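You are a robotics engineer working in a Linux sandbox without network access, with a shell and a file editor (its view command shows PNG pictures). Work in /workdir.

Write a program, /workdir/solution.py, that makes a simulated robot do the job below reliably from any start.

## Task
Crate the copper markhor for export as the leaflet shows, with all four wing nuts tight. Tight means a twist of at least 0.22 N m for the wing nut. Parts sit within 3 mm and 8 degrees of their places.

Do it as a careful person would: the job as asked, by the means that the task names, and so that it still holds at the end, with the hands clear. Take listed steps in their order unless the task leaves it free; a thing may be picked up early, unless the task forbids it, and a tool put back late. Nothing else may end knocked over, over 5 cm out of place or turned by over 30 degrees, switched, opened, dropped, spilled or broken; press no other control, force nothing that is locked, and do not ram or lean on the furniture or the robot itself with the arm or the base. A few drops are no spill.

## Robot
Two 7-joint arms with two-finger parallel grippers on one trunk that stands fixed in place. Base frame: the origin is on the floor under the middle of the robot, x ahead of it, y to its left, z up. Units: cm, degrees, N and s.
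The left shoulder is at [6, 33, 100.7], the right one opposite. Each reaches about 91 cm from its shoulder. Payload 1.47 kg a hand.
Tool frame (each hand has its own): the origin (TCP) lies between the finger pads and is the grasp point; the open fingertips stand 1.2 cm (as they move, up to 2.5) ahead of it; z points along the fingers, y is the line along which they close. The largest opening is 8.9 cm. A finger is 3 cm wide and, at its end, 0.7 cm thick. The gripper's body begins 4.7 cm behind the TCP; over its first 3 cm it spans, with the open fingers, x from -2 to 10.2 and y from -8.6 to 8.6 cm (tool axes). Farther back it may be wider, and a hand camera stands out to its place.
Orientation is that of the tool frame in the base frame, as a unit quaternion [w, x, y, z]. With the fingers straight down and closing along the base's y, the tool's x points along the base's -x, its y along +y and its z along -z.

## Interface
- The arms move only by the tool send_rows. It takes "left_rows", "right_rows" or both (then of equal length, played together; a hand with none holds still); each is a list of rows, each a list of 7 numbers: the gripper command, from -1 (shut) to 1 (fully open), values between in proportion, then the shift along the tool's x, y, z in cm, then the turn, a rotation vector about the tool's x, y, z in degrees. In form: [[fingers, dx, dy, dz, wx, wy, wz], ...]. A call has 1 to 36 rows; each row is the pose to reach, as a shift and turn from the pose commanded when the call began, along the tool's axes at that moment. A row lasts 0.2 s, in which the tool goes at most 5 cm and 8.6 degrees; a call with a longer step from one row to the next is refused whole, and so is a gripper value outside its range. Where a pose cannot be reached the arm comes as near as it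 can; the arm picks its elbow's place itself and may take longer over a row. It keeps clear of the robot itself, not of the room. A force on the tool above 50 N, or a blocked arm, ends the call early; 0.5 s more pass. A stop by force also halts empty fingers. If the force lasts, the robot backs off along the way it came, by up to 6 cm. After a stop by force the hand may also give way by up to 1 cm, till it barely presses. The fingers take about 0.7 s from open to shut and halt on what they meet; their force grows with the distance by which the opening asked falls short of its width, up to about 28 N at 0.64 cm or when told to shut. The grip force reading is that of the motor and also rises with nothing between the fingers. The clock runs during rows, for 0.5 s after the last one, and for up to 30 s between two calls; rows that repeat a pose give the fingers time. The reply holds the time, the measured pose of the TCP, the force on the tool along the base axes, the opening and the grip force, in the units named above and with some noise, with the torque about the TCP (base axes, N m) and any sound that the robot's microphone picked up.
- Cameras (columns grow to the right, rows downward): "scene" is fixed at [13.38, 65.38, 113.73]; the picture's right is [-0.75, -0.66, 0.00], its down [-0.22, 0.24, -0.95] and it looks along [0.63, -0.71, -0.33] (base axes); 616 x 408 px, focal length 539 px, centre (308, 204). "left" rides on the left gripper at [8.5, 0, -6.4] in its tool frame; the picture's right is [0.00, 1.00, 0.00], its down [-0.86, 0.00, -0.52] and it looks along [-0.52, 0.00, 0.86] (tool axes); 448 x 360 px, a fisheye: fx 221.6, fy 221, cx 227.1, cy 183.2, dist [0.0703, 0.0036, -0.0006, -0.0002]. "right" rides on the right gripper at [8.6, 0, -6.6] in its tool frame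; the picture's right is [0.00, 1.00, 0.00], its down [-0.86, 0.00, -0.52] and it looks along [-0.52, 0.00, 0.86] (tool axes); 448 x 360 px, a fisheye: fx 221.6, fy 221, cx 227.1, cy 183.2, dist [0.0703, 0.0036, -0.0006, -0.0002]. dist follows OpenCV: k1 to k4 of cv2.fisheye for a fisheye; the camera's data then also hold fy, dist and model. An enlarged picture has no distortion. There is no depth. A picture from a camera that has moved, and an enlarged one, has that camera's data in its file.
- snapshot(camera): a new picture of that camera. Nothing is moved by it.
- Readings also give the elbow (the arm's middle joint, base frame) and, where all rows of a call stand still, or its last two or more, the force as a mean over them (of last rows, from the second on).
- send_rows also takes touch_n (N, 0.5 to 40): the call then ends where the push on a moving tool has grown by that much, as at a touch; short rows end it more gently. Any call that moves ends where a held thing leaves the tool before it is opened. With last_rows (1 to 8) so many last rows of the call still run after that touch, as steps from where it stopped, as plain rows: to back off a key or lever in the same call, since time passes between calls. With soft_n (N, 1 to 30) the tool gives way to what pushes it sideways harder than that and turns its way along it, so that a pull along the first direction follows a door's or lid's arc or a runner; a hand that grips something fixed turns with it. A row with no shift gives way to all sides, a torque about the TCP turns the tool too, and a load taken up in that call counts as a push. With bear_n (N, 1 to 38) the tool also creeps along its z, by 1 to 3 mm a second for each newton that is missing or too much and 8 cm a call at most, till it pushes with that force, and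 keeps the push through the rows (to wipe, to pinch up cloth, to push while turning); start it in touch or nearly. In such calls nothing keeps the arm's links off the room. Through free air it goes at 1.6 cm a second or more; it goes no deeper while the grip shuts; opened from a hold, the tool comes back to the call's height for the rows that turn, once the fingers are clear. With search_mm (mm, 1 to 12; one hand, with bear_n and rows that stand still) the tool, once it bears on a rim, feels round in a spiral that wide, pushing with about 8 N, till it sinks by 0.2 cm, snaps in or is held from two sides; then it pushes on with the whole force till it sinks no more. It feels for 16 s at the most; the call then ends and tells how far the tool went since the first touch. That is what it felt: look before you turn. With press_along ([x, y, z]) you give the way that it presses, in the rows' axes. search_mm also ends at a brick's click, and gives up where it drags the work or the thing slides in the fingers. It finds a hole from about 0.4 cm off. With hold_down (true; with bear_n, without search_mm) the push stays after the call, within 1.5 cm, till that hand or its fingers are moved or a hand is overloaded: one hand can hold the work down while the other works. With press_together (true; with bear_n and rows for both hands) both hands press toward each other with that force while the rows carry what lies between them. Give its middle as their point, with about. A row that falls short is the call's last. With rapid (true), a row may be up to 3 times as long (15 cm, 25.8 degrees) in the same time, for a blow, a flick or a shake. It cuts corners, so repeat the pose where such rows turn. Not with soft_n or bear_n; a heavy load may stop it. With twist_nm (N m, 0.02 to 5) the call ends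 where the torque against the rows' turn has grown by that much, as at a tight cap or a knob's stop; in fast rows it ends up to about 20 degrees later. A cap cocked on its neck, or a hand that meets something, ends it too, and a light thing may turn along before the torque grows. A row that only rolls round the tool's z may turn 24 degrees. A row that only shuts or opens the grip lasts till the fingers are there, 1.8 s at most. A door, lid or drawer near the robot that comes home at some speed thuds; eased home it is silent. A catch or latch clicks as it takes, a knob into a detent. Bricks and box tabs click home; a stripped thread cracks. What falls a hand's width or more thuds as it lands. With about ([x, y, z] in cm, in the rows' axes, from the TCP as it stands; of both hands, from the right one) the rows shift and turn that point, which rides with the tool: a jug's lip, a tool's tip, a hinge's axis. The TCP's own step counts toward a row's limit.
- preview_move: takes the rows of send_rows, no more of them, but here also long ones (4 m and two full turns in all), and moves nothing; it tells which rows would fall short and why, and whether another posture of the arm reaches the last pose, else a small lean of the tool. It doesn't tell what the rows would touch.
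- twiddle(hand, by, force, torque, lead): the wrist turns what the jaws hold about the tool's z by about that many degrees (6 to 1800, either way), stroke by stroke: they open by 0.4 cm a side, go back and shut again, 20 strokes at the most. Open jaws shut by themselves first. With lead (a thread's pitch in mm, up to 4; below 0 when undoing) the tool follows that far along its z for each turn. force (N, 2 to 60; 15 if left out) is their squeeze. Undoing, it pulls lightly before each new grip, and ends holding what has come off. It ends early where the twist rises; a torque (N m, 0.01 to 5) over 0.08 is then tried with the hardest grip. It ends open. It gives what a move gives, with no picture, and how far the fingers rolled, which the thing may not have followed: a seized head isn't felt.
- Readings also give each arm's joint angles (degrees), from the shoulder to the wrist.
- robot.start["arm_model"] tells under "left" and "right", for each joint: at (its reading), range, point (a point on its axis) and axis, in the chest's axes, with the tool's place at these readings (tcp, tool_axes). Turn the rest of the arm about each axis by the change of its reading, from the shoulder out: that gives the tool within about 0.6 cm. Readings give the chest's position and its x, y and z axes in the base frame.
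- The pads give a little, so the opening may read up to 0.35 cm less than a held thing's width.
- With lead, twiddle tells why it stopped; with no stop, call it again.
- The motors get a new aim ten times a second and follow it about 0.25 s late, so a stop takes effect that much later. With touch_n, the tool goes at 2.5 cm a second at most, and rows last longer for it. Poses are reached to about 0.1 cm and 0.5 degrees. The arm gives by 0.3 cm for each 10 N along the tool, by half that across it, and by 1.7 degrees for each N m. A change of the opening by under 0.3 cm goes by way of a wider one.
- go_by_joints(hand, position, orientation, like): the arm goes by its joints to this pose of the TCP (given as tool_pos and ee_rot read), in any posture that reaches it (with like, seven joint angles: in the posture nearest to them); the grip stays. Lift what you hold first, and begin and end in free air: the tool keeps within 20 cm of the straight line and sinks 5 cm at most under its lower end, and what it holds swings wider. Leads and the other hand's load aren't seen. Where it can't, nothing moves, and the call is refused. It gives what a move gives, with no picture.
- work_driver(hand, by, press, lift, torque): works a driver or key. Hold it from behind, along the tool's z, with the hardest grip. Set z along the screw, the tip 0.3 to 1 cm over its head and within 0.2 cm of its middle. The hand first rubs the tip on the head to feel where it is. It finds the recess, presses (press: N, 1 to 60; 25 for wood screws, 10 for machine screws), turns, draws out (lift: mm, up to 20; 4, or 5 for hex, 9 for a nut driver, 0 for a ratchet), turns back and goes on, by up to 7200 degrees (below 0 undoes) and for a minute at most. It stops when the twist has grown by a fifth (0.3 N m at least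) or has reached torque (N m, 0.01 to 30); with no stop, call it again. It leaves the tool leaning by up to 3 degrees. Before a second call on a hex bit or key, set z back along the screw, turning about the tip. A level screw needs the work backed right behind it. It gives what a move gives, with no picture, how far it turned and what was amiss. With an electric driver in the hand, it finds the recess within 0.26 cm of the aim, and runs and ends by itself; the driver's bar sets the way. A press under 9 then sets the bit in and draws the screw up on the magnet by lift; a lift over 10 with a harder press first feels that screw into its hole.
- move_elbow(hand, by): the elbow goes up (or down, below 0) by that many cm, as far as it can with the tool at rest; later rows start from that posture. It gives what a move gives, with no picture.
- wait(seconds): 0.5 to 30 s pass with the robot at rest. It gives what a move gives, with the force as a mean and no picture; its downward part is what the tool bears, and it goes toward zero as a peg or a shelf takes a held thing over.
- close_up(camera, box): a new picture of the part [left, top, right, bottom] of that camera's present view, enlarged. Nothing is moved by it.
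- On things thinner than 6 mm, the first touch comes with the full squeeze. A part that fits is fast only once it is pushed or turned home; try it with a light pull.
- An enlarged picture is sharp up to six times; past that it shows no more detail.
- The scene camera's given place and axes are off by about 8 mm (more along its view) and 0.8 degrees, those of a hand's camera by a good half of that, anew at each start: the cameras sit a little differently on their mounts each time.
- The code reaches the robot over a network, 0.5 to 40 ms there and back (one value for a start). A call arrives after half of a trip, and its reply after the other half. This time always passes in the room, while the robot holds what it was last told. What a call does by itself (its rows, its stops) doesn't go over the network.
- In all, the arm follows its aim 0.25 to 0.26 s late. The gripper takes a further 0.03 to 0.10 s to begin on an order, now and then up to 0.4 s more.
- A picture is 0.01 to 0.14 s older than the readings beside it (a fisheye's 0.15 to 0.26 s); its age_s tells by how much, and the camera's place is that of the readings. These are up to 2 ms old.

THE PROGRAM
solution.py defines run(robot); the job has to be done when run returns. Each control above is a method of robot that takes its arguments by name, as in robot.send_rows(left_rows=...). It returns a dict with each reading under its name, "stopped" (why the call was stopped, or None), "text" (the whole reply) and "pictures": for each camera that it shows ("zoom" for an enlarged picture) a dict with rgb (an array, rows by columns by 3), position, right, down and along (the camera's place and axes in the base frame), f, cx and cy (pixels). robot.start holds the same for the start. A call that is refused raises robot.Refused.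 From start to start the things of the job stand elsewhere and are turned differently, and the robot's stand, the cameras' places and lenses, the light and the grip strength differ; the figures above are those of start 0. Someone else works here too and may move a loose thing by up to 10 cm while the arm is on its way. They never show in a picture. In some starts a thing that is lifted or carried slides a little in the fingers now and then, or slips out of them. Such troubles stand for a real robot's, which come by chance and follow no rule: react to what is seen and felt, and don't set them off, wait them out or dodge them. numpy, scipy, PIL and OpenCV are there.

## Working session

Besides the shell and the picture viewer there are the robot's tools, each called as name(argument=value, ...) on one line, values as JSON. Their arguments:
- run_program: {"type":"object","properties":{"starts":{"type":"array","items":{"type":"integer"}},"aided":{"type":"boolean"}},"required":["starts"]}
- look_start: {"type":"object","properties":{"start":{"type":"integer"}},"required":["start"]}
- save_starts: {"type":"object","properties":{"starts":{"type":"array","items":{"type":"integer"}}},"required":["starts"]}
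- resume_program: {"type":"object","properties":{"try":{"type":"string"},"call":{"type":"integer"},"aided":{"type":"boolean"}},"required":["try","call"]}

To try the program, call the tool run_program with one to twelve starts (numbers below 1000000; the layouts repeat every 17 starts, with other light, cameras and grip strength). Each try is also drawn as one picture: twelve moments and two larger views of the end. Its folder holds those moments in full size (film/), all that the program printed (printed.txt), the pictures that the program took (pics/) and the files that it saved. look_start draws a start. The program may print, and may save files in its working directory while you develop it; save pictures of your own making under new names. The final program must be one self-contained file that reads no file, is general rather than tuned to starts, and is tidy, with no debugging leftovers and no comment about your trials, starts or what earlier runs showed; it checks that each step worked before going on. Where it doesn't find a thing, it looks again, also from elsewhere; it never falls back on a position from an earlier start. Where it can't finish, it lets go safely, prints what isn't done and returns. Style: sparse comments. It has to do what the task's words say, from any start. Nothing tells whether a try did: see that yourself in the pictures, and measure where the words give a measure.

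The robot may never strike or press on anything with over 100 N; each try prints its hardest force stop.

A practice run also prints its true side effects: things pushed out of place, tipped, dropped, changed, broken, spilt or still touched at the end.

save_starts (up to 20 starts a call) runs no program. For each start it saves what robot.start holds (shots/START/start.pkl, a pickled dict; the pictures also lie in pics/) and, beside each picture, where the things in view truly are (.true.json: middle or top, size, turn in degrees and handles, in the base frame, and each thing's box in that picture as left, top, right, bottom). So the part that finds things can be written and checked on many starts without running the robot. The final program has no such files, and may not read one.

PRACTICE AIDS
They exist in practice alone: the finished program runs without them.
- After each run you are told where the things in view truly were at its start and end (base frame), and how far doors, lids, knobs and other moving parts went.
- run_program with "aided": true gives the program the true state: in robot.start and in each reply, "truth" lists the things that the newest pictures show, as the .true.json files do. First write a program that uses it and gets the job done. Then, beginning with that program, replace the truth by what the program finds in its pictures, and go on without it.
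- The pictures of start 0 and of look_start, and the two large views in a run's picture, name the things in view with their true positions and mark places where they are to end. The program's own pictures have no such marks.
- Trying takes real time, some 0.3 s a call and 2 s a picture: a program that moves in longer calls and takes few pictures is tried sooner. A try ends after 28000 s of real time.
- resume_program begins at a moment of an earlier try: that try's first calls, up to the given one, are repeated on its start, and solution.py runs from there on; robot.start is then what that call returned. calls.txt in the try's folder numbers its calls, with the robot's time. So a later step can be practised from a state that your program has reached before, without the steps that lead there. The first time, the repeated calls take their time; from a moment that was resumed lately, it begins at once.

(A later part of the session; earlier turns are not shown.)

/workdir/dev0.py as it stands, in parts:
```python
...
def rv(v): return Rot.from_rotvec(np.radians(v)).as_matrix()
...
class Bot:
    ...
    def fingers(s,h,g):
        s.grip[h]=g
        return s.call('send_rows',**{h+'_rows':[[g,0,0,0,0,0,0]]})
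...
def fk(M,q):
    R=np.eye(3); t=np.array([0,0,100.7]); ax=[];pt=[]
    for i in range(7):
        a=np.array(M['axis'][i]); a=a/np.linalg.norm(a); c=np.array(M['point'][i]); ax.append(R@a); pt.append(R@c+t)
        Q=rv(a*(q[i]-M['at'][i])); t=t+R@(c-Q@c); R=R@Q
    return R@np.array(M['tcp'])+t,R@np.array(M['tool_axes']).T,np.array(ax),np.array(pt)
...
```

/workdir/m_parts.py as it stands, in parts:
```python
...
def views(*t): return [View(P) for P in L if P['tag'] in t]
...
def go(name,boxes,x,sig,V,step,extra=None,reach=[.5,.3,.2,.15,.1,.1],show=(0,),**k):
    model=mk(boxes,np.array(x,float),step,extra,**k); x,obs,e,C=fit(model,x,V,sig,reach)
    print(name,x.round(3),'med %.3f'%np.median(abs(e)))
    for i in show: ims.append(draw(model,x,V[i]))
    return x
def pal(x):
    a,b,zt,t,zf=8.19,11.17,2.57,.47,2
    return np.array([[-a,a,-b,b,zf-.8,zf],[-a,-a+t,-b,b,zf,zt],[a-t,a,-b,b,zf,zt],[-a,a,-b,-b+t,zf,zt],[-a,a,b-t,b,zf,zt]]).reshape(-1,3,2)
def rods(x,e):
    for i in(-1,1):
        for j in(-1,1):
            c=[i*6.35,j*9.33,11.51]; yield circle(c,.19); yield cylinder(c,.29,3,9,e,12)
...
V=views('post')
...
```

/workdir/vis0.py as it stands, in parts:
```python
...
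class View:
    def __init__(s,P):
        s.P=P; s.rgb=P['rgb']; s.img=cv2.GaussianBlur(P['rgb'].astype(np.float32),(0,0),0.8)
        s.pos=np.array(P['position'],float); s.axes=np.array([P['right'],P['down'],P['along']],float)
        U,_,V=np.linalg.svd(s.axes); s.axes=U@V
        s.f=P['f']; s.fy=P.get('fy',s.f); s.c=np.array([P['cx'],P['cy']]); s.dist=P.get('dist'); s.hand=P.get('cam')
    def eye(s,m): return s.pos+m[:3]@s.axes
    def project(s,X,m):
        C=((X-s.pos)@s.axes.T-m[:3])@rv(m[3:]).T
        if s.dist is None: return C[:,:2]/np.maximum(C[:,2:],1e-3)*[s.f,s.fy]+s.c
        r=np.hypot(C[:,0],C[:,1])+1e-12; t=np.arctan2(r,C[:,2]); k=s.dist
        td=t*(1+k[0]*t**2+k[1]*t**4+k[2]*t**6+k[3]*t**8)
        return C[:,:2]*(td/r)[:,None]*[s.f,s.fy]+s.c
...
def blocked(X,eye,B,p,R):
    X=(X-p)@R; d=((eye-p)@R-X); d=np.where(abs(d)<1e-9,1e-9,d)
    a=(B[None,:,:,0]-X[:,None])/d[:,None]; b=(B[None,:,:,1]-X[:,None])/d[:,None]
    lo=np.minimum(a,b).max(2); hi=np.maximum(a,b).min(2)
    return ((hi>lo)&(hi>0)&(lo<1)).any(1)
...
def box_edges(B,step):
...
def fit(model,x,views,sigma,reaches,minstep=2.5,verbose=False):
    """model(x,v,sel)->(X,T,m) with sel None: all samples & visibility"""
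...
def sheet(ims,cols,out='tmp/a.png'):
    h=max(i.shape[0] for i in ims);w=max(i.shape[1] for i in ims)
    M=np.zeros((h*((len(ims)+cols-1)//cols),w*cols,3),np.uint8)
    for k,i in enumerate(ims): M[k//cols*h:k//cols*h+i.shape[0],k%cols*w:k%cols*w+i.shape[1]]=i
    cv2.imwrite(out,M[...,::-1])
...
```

run_program(starts=[0])

```text
start 0: the program ran to its end; ended at 90 s after 82 calls; force stops 0; side effects: none; picture: runs/009_start0/film.png
truly, at the start (base frame, cm): foam bed middle [59.7, 5.6, 75.6], turned -99.0 degrees; copper markhor miniature middle [60.2, -9.6, 76.0], turned 9.0 degrees; grooved post middle [55.4, 22.3, 77.7], turned -68.0 degrees; grooved post middle [67.2, 19.1, 77.7], turned -64.0 degrees; grooved post middle [69.4, 13.8, 77.7], turned -74.0 degrees; grooved post middle [57.6, 12.8, 77.7], turned -64.0 degrees; long slat middle [73.5, 25.0, 75.8], turned -90.0 degrees; long slat middle [77.0, 25.0, 75.8], turned -90.0 degrees; long slat middle [80.5, 25.0, 75.8], turned -90.0 degrees; long slat middle [86.1, 18.8, 75.8], turned -73.0 degrees; short slat middle [56.0, 31.5, 75.8], turned -90.0 degrees; short slat middle [59.5, 31.5, 75.8], turned -90.0 degrees; short slat middle [63.0, 31.5, 75.8], turned -90.0 degrees; short slat middle [66.5, 31.5, 75.8], turned -90.0 degrees; crate lid middle [72.8, -35.5, 75.2], turned -99.0 degrees; wing nut middle [61.1, -23.6, 74.9], turned -92.0 degrees
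truly, at the end (base frame, cm): foam bed middle [59.7, 5.6, 75.6], turned -99.0 degrees; copper markhor miniature middle [60.2, -9.6, 76.0], turned 9.0 degrees; grooved post middle [55.4, 22.3, 77.7], turned -68.0 degrees; grooved post middle [67.2, 19.1, 77.7], turned -64.0 degrees; grooved post middle [69.4, 13.8, 77.7], turned -74.0 degrees; grooved post middle [57.6, 12.8, 77.7], turned -64.0 degrees; long slat middle [73.5, 25.0, 75.8], turned -90.0 degrees; long slat middle [77.0, 25.0, 75.8], turned -90.0 degrees; long slat middle [80.5, 25.0, 75.8], turned -90.0 degrees; long slat middle [86.1, 18.8, 75.8], turned -73.0 degrees; short slat middle [56.0, 31.5, 75.8], turned -90.0 degrees; short slat middle [59.5, 31.5, 75.8], turned -90.0 degrees; short slat middle [63.0, 31.5, 75.8], turned -90.0 degrees; short slat middle [66.5, 31.5, 75.8], turned -90.0 degrees; crate lid middle [72.8, -35.5, 75.2], turned -99.0 degrees; wing nut middle [61.1, -23.6, 74.9], turned -92.0 degrees
 err [-0.04 -0.02  0.03] [-0.2  0.1 -0.1] None t 30.9 real 2.4
joints right [ 64.  40. -21.  84. -35.  77. 120.] 0.0 -> [64.5, 39.7, -21.4, 84.6, -35.2, 76.6, 120.0] err [0.01 0.02 0.02] [ 0.1 -0.1  0.1] None t 37.5 real 2.5
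joints right [ -4.  17.   2. 117.   3.  16.  -5.] 0.0 -> [-5.2, 16.8, 3.0, 116.7, 2.4, 15.5, -5.0] err [-0.01 -0.04 -0.03] [0.  0.  0.3] None t 41.9 real 1.4
joints right [ -7.  22.   2. 147.  -5. -49.   0.] 0.0 -> [-6.2, 22.1, 1.2, 146.9, -5.5, -49.1, 0.6] err [ 0.02  0.   -0.  ] [-0.1 -0.1  0.1] None t 45.0 real 0.9
joints right [-38.  28.  26. 103.  38.  36. -52.] 0.0 -> [-38.2, 27.8, 25.8, 102.8, 37.3, 36.4, -51.7] err [ 0.03 -0.02  0.01] [-0.1  0.1  0. ] None t 48.5 real 1.1
joints right [ 34.  26. -27. 107. -39.  32.  50.] 0.0 -> [33.5, 25.4, -26.0, 106.7, -39.8, 32.2, 49.7] err [-0.02 -0.05  0.02] [-0.1  0.1  0.1] None t 52.4 real 1.4
joints right [ -9. -14.  -1. 122.   4.  62. -22.] 0.0 -> [-8.7, -14.0, -1.7, 122.3, 3.3, 62.2, -21.9] err [-0.03 -0.03 -0.05] [-0.3 -0.2  0.1] None t 55.6 real 0.9
joints left [ 40.   8. -10. 125. -36.  24.  62.] 0.0 -> [38.8, 8.5, -7.7, 124.3, -36.7, 24.9, 62.0] err [ 0.04 -0.06 -0.04] [0.1 0.  0. ] None t 58.1 real 1.6
joints left [  41.    3.   -1.  138. -105.   33.  133.] 0.0 -> [49.3, 3.6, -9.7, 138.4, -105.0, 32.3, 133.3] err [-0.01 -0.03 -0.01] [ 0.1  0.1 -0.1] None t 61.3 real 1.0
joints left [   7.    6.    4.  136.   95.   38. -131.] 0.0 -> [7.6, 5.9, 2.9, 135.6, 95.3, 38.5, -130.9] err [ 0.03  0.   -0.01] [-0.   0.1 -0.1] None t 68.3 real 2.7
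joints left [ 16.   5.   9. 133.  67.  11. -45.] 0.0 -> [18.0, 5.2, 6.9, 132.8, 66.2, 11.0, -44.6] err [-0.   -0.06  0.  ] [0.2 0.1 0.1] None t 71.9 real 1.3
joints left [  7.   6.  -3. 132.  -8.  12.  12.] 0.0 -> [10.8, 5.9, -6.9, 131.5, -5.7, 11.9, 9.2] err [ 0.04  0.   -0.01] [-0.2  0.1 -0.3] None t 75.2 real 1.1
joints left [ 12.  14.  -2. 158.  11. -50.  -1.] 0.0 -> [12.0, 13.8, -2.5, 158.2, 10.1, -50.0, -0.9] err [-0.05  0.05 -0.03] [-0.1 -0.2 -0.1] None t 78.3 real 0.8
joints left [ -44.   30.   24.  105.   51.   63. -123.] 0.0 -> [-44.0, 30.0, 24.2, 104.6, 50.2, 62.4, -123.0] err [0.02 0.   0.  ] [ 0.1  0.  -0.3] None t 82.6 real 1.3
joints left [ 14.   7.  -3. 117.  -5.   6.   6.] 0.0 -> [13.3, 7.3, -2.4, 117.2, -6.0, 5.5, 6.8] err [0.02 0.01 0.03] [-0.  0. -0.] None t 87.0 real 1.8
joints left [ 29.  57. -13.  74.  20. -27.  -5.] 0.0 -> [29.5, 56.7, -13.9, 74.0, 19.6, -26.7, -3.8] err [0.02 0.   0.04] [ 0.1  0.1 -0.1] None t 88.7 real 1.2
```

```bash
cd /workdir; python3 - <<'EOF'
from vis0 import *
L=pickle.load(open('runs/009_start0/log.pkl','rb'))
sheet([P['rgb'] for P in L if P['tag']=='leaf'],4,'tmp/b.png')
EOF
```

```text
(no output)
```

View /workdir/tmp/b.png

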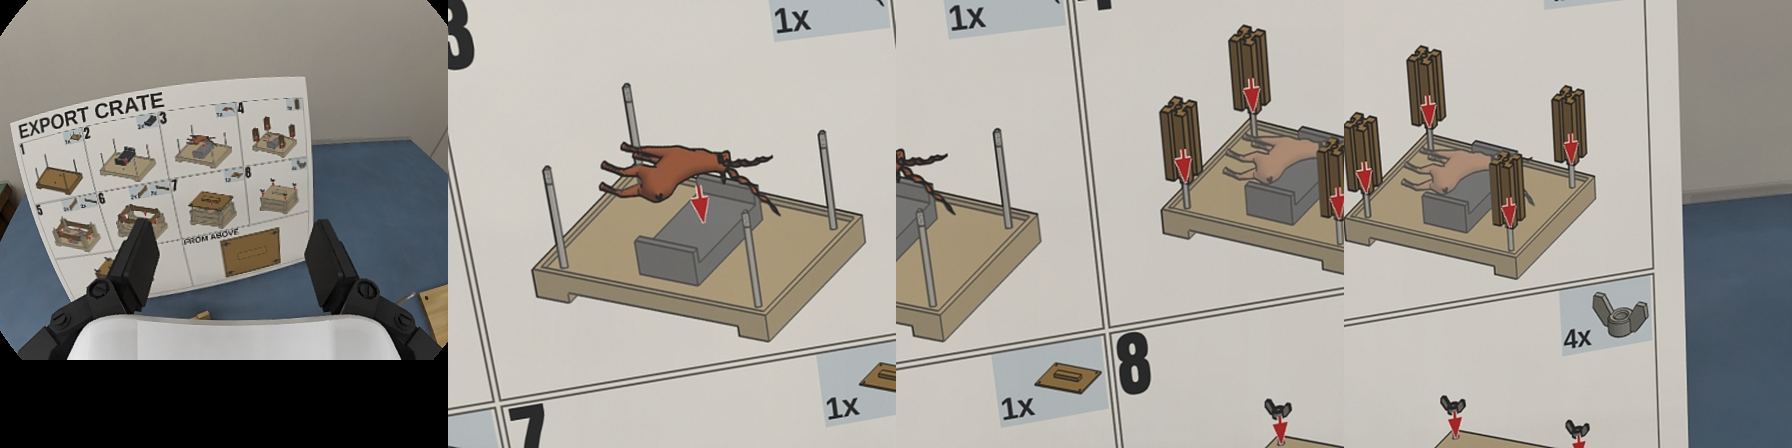

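```bash
cd /workdir; cat > m_cal.py <<'EOF'
src=open('m_parts.py').read().split("x=go('pallet-left'")[0]
exec(src)
import re
from dev0 import fk
st=pickle.load(open('shots/0/start.pkl','rb'))
for run in ('006','007'):
  for line in open(f'runs/{run}_start0/printed.txt'):
    m=re.match(r'move (\w+) \[(.*?)\] err \[(.*?)\].* q \[(.*?)\]',line)
    if m and np.random.rand()<.4:
        p=np.array(m[2].split(),float)+np.array(m[3].split(),float); q=np.array(m[4].split(','),float)
        print(m[1],p,(fk(st['arm_model'][m[1]],q)[0]-p).round(2))
def pro(s,X,m):
    C=((X-s.pos)@s.axes.T-m[:3])@rv(m[3:6]).T; g=1+m[6]/100
    if s.dist is None: return C[:,:2]/np.maximum(C[:,2:],1e-3)*[s.f,s.fy]*g+s.c
    r=np.hypot(C[:,0],C[:,1])+1e-12; t=np.arctan2(r,C[:,2]); k=s.dist
    td=t*(1+k[0]*t**2+k[1]*t**4+k[2]*t**6+k[3]*t**8)
    return C[:,:2]*(td/r)[:,None]*[s.f,s.fy]*g+s.c
View.project=pro
def mk2(x):
    idx,U,T0,N=box_edges(pal(x),.5); B=pal(x); X0=B[idx,:,0]+U*(B[idx,:,1]-B[idx,:,0]); k=X0[:,2]>2.5; X0,T0,N=X0[k],T0[k],N[k]
    def model(x,v,full):
        m=x[4:]; p=np.array([x[0],x[1],x[3]]); R=rv([0,0,x[2]]); eye=v.eye(m); e=(eye-p)@R
        X=X0;T=T0; vis=(((e-X0)[:,None]*N).sum(2)>0).any(1)
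        for Y,S in rods(x,e): X=np.r_[X,Y];T=np.r_[T,S]; vis=np.r_[vis,np.ones(len(Y),bool)]
        if full: vis=vis&~blocked(X@R.T+p,eye,*v.fingers())
        return X@R.T+p,T@R.T,m,vis
    return model
for run in ('006','008'):
    L=pickle.load(open(f'runs/{run}_start0/log.pkl','rb')); V=views('base')[:20]
    for sf in (0,3):
        x=np.array([75.4,-4.94,0,74,0,0,0,0,0,0,0]); x,obs,e,C=fit(mk2(x),x,V,[1,1,1,1,1,1,1,1,1,1,sf],[1,.6,.4,.3,.2,.1,.1]); print(run,x.round(2),np.median(abs(e)).round(3))
    for v in V[::(5 if run=='006' else 1)]:
        y,obs,e,C=fit(mk2(x),x,[v],[1,1,1,1]+[0]*7,[.3,.2,.1]); print('   single',y[:4].round(2),np.median(abs(e)).round(3),v.dist is None)
EOF
python3 m_cal.py
```

```text
right [ 48.04 -25.07 103.98] [-0.    0.02  0.  ]
right [ 49.96 -24.86 103.97] [0.03 0.02 0.04]
left [ 44.99  50.2  105.92] [-0.02  0.07  0.02]
right [63.91 -2.33 91.03] [-0.01  0.05 -0.02]
right [71.46 -9.57 92.8 ] [-0.05  0.07  0.  ]
right [ 68.35 -11.85  92.09] [ 0.04 -0.06  0.04]
right [ 68.21 -11.67  92.01] [-0.02  0.04 -0.02]
right [ 68.14 -11.73  92.05] [-0.02  0.05  0.01]
right [ 50.   -24.88 104.04] [ 0.   -0.    0.03]
left [ 49.91  35.1  105.86] [-0.02 -0.03 -0.  ]
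right [ 52.11 -24.33  85.48] [-0.05 -0.07 -0.03]
right [ 59.21 -26.97  88.23] [-0.04  0.    0.01]
right [ 50.04 -34.93 103.96] [-0.01  0.07 -0.03]
left [68.58 -2.88 92.94] [-0.02 -0.08 -0.03]
left [65.59 -1.43 90.92] [-0.03  0.02 -0.05]
left [72.16 25.63 92.05] [-0.03 -0.02 -0.07]
left [68.97  4.35 92.94] [-0.04 -0.04  0.01]
left [69.26  4.35 84.11] [-0.01 -0.06 -0.02]
right [ 65.1  -25.01  98.47] [-0.01 -0.02  0.01]
right [ 65.24 -24.88  98.16] [ 0.02 -0.05  0.02]
006 [75.42 -4.95  0.2  73.99 -0.11  0.5   0.05 -0.04  0.08 -0.04  0.  ] 0.013
006 [75.42 -4.95  0.2  73.99 -0.12  0.5   0.07 -0.04  0.07 -0.04 -0.07] 0.013
   single [75.46 -4.88  0.23 74.13] 0.014 False
   single [75.38 -4.85  0.24 74.11] 0.014 False
   single [75.36 -4.87  0.19 74.09] 0.018 False
   single [75.46 -4.88  0.27 74.13] 0.023 False
008 [75.54 -4.9  -0.05 74.14 -0.24  0.15 -1.17  0.48  0.41  0.29  0.  ] 0.026
008 [75.54 -4.9  -0.08 74.12 -0.24  0.15 -1.37  0.47  0.41  0.25  0.82] 0.025
   single [75.57 -4.88 -0.06 74.16] 0.021 False
   single [75.52 -4.91 -0.09 74.12] 0.017 True
   single [75.6  -4.92 -0.14 74.15] 0.016 False
   single [75.54 -4.88 -0.15 74.1 ] 0.014 True
   single [75.6  -4.89 -0.1  74.17] 0.017 False
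   single [75.53 -4.93 -0.11 74.09] 0.013 True
   single [75.57 -4.88 -0.01 74.09] 0.014 False
   single [75.53 -4.92 -0.05 74.08] 0.015 True
```

```bash
cd /workdir; sed -i "s/s.c=np.array(\[P\['cx'\],P\['cy'\]\])/s.c=np.array([P['cx'],P['cy']])-.5/" vis0.py; python3 m_cal.py | grep -v '^[lr]'; python3 - <<'EOF'
from vis0 import *
L=pickle.load(open('runs/009_start0/log.pkl','rb'))
ims=[]
for P in [P for P in L if P['tag']=='markhor'][:6]:
    im=P['rgb'].copy()
    for g in range(0,448,50):
        im[g,::4]=255; im[::4,g]=255
    ims.append(im)
sheet(ims,3,'tmp/b.png')
EOF
```

```text
006 [75.42 -4.95  0.2  73.99 -0.15  0.48  0.06 -0.05  0.05 -0.03  0.  ] 0.015
006 [75.42 -4.95  0.16 73.98 -0.13  0.5  -0.14 -0.07  0.08 -0.07  0.8 ] 0.016
   single [75.42 -4.93  0.17 74.08] 0.014 False
   single [75.39 -4.92  0.21 74.07] 0.014 False
   single [75.4  -4.93  0.17 74.06] 0.017 False
   single [75.42 -4.93  0.18 74.07] 0.021 False
008 [75.54 -4.9   0.01 74.16 -0.25  0.13 -1.18  0.42  0.48  0.35  0.  ] 0.023
008 [75.54 -4.9  -0.04 74.14 -0.26  0.14 -1.4   0.42  0.47  0.3   0.85] 0.022
   single [75.55 -4.89 -0.02 74.18] 0.021 False
   single [75.52 -4.9  -0.05 74.14] 0.017 True
   single [75.57 -4.9  -0.09 74.16] 0.016 False
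   single [75.53 -4.89 -0.1  74.12] 0.015 True
   single [75.57 -4.91 -0.05 74.17] 0.015 False
   single [75.53 -4.92 -0.06 74.12] 0.013 True
   single [75.55 -4.89  0.02 74.13] 0.016 False
   single [75.53 -4.91 -0.01 74.11] 0.016 True
```

View /workdir/tmp/b.png

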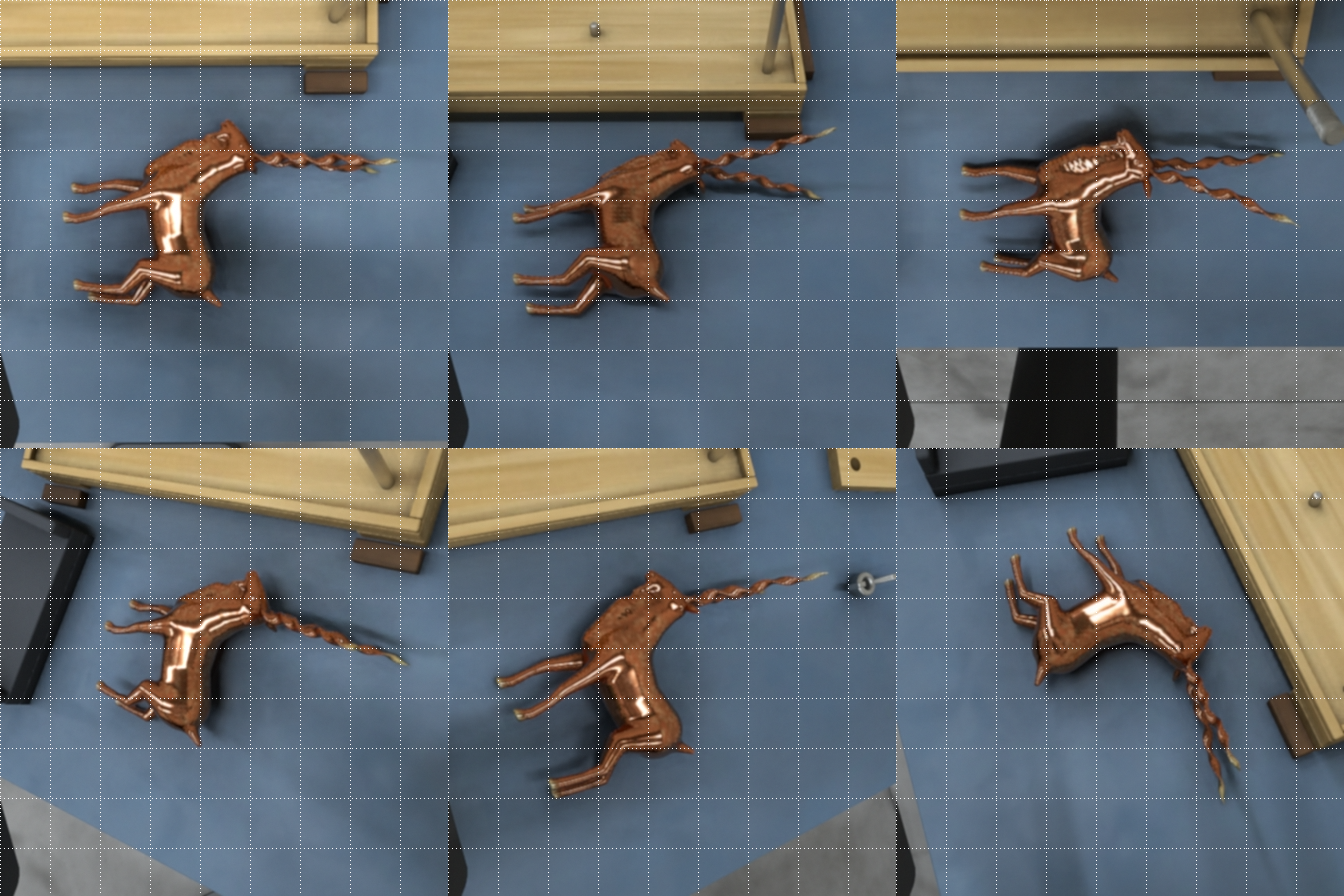

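```bash
cd /workdir; python3 - <<'EOF'
from vis0 import *
L=pickle.load(open('runs/009_start0/log.pkl','rb'))
Z=[P['rgb'] for P in L if P['tag']=='leaf']
ims=[]
for im,(x0,y0,x1,y1) in ((Z[1],(70,70,430,350)),(Z[3],(0,30,270,290))):
    s=3 if x0 else 3
    c=cv2.resize(im[y0:y1,x0:x1],None,fx=s,fy=s,interpolation=cv2.INTER_CUBIC)
    ims.append(c)
sheet(ims,2,'tmp/b.png'); print([i.shape for i in ims])
EOF
```

```text
[(840, 1080, 3), (780, 810, 3)]
```

View /workdir/tmp/b.png

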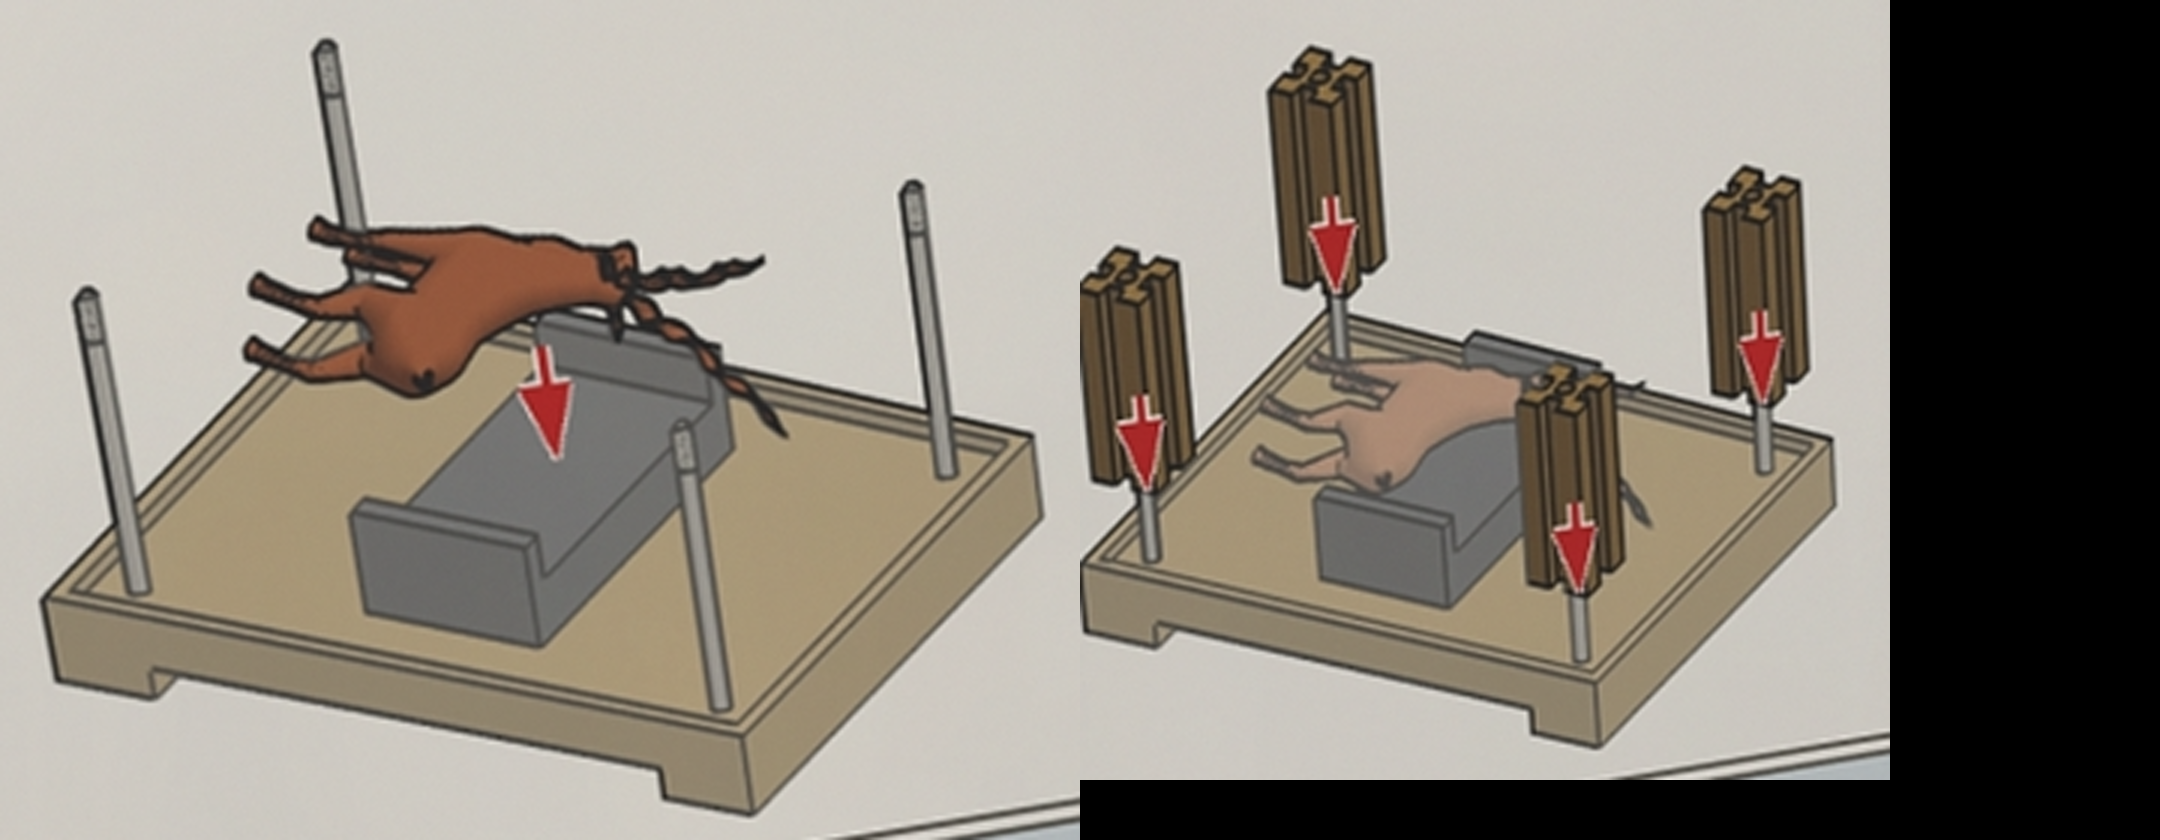

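```bash
cd /workdir; cat > m_mark.py <<'EOF'
from vis0 import *
from scipy.optimize import least_squares
np.set_printoptions(suppress=True,linewidth=160,precision=2)
L=pickle.load(open('runs/009_start0/log.pkl','rb'))
V=[View(P) for P in L if P['tag']=='markhor']; m=np.array([-0.15,0.48,0.06,-0.05,0.05,-0.03])
O=dict(fu={0:(63,217),1:(66,219),2:(65,214),3:(106,178)},fl={0:(71,188),1:(75,208),2:(66,170),3:(130,155)},hu={0:(74,285),1:(66,279),2:(84,267),3:(98,236)},
 hl={0:(89,298),1:(79,309)},tail={0:(220,305),1:(219,300),2:(220,280),3:(200,297),4:(245,303),5:(141,236)},hornu={0:(397,160),1:(385,129),2:(403,226),3:(406,216),4:(380,125),5:(327,352)},
 hornl={0:(375,171),1:(373,198),2:(386,154),5:(343,323)},nose={0:(228,121),1:(229,141),2:(227,130),3:(252,123),4:(202,123),5:(314,180)})
P3={}
for k,o in O.items():
    r=least_squares(lambda X:np.concatenate([V[i].project(X[None],m)[0]-u for i,u in o.items()]),[60,-9,76]); P3[k]=r.x; print(k,r.x,abs(r.fun).max().round(1))
def dlt(X,U):
    X=np.array(X,float);U=np.array(U,float);A=[]
    for x,u in zip(X,U):
        h=np.r_[x,1];A+=[np.r_[h,0*h,-u[0]*x],np.r_[0*h,h,-u[1]*x]]
    p=np.linalg.lstsq(np.array(A),U.ravel(),rcond=None)[0];P=np.r_[p,1].reshape(3,4)
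    f=lambda X:(np.c_[X,np.ones(len(X))]@P.T)[:,:2]/(np.c_[X,np.ones(len(X))]@P.T)[:,2:]
    print('dlt',abs(f(X)-U).max(1)); return f
a,b=8.2,11.2
f3=dlt([[-a,b,2.6],[-a,-b,2.6],[a,-b,2.6],[-a,b,0],[-a,-b,0],[a,-b,0],[-6.35,9.35,11.5],[6.35,9.35,11.5],[6.35,-9.35,11.5],[-6.35,-9.35,11.5],[-6.35,9.35,2],[-6.35,-9.35,2],[6.35,-9.35,2],[-5.4,2.8,2],[-5.4,-2.8,2],[-5.4,2.8,5.3],[-5.4,-2.8,5.3],[5.4,-2.8,2],[5.4,2.8,5.3]],
 [(43,599),(743,735),(1032,436),(57,680),(752,813),(1042,516),(86,293),(325,45),(911,186),(682,426),(138,590),(721,706),(947,474),(366,611),(541,647),(351,514),(527,548),(733,448),(541,314)])
f4=dlt([[-a,b,2.6],[-a,-b,2.6],[a,-b,2.6],[a,b,2.6],[-a,b,0],[-a,-b,0],[a,-b,0],[-6.35,9.35,2],[-6.35,-9.35,2],[6.35,-9.35,2],[-5.4,2.8,2],[-5.4,-2.8,2],[-5.4,2.8,5.3],[-5.4,-2.8,5.3],[5.4,2.8,5.3],[5.4,-2.8,5.3]],
 [(1082,567),(1597,682),(1831,440),(1324,314),(1086,631),(1600,747),(1834,504),(1153,557),(1582,657),(1765,469),(1321,579),(1449,608),(1315,498),(1446,526),(1474,333),(1601,363)])
U3=dict(fu=(313,229),hu=(252,285),hl=(248,349),fl=(347,254),hornu=(765,258),hornl=(787,437),tail=(423,385))
U4=dict(fu=(1310,361),hu=(1264,404),hl=(1256,456),fl=(1335,383),hornu=(1644,383),hornl=(1650,526),tail=(1383,481))
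C=np.array([60.2,-9.6,76.0]); K=list(U3); X=(np.array([P3[k] for k in K])-C)@rv([0,0,9])
print('local',dict(zip(K,X.round(2).tolist())),(P3['nose']-C)@rv([0,0,9]))
for x0 in (-.3,0,.3):
    def res(p):
        Y=X@rv(p[3:6]).T+[x0,p[0],p[1]]
        return np.r_[(f3(Y+[0,0,p[2]])-[U3[k] for k in K]).ravel(),(f4(Y)-[U4[k] for k in K]).ravel()]
    r=least_squares(res,[0,5.6,3,0,0,0]); print(x0,r.x,np.sqrt((r.fun**2).mean()))
print(r.fun)
EOF
python3 m_mark.py
```

```text
fu [59.96 -2.03 75.8 ] 1.5
fl [61.43 -1.97 74.35] 0.9
hu [56.9  -2.52 75.88] 1.1
hl [56.1  -2.87 74.42] 0.6
tail [55.97 -9.16 75.8 ] 0.9
hornu [ 61.95 -16.83  78.68] 22.8
hornl [ 62.51 -16.4   74.7 ] 17.5
nose [64.34 -9.48 76.04] 1.6
dlt [2.89 0.5  0.3  3.73 2.65 2.73 1.69 2.18 0.39 2.91 1.45 1.55 1.54 4.41 3.38 1.36 2.92 2.23 4.38]
dlt [4.02 1.4  2.34 0.38 0.64 1.18 0.74 3.33 1.71 1.25 1.98 2.53 1.98 1.36 0.16 1.45]
local {'fu': [0.95, 7.51, -0.2], 'hu': [-2.15, 7.51, -0.12], 'hl': [-3.0, 7.28, -1.58], 'fl': [2.41, 7.34, -1.65], 'hornu': [0.59, -7.41, 2.68], 'hornl': [1.22, -7.07, -1.3], 'tail': [-4.11, 1.1, -0.2]} [ 4.1  -0.53  0.04]
-0.3 [-0.71  5.67  3.7   3.87  5.32 -0.8 ] 11.72245611057321
0 [-0.51  5.45  3.69  3.87  5.32 -0.8 ] 11.71760521755616
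0.3 [-0.3   5.23  3.68  3.86  5.32 -0.8 ] 11.712873586611755
[ -0.36   6.49   1.26  -2.11  -1.64  -2.5    0.59   7.3    6.79  32.15 -12.37 -33.52  -1.45  -7.46   2.75   4.68   2.17  -1.43   0.49  -1.77   1.27   4.65
   6.36  22.49  -5.27 -25.82   0.95  -3.52]
```

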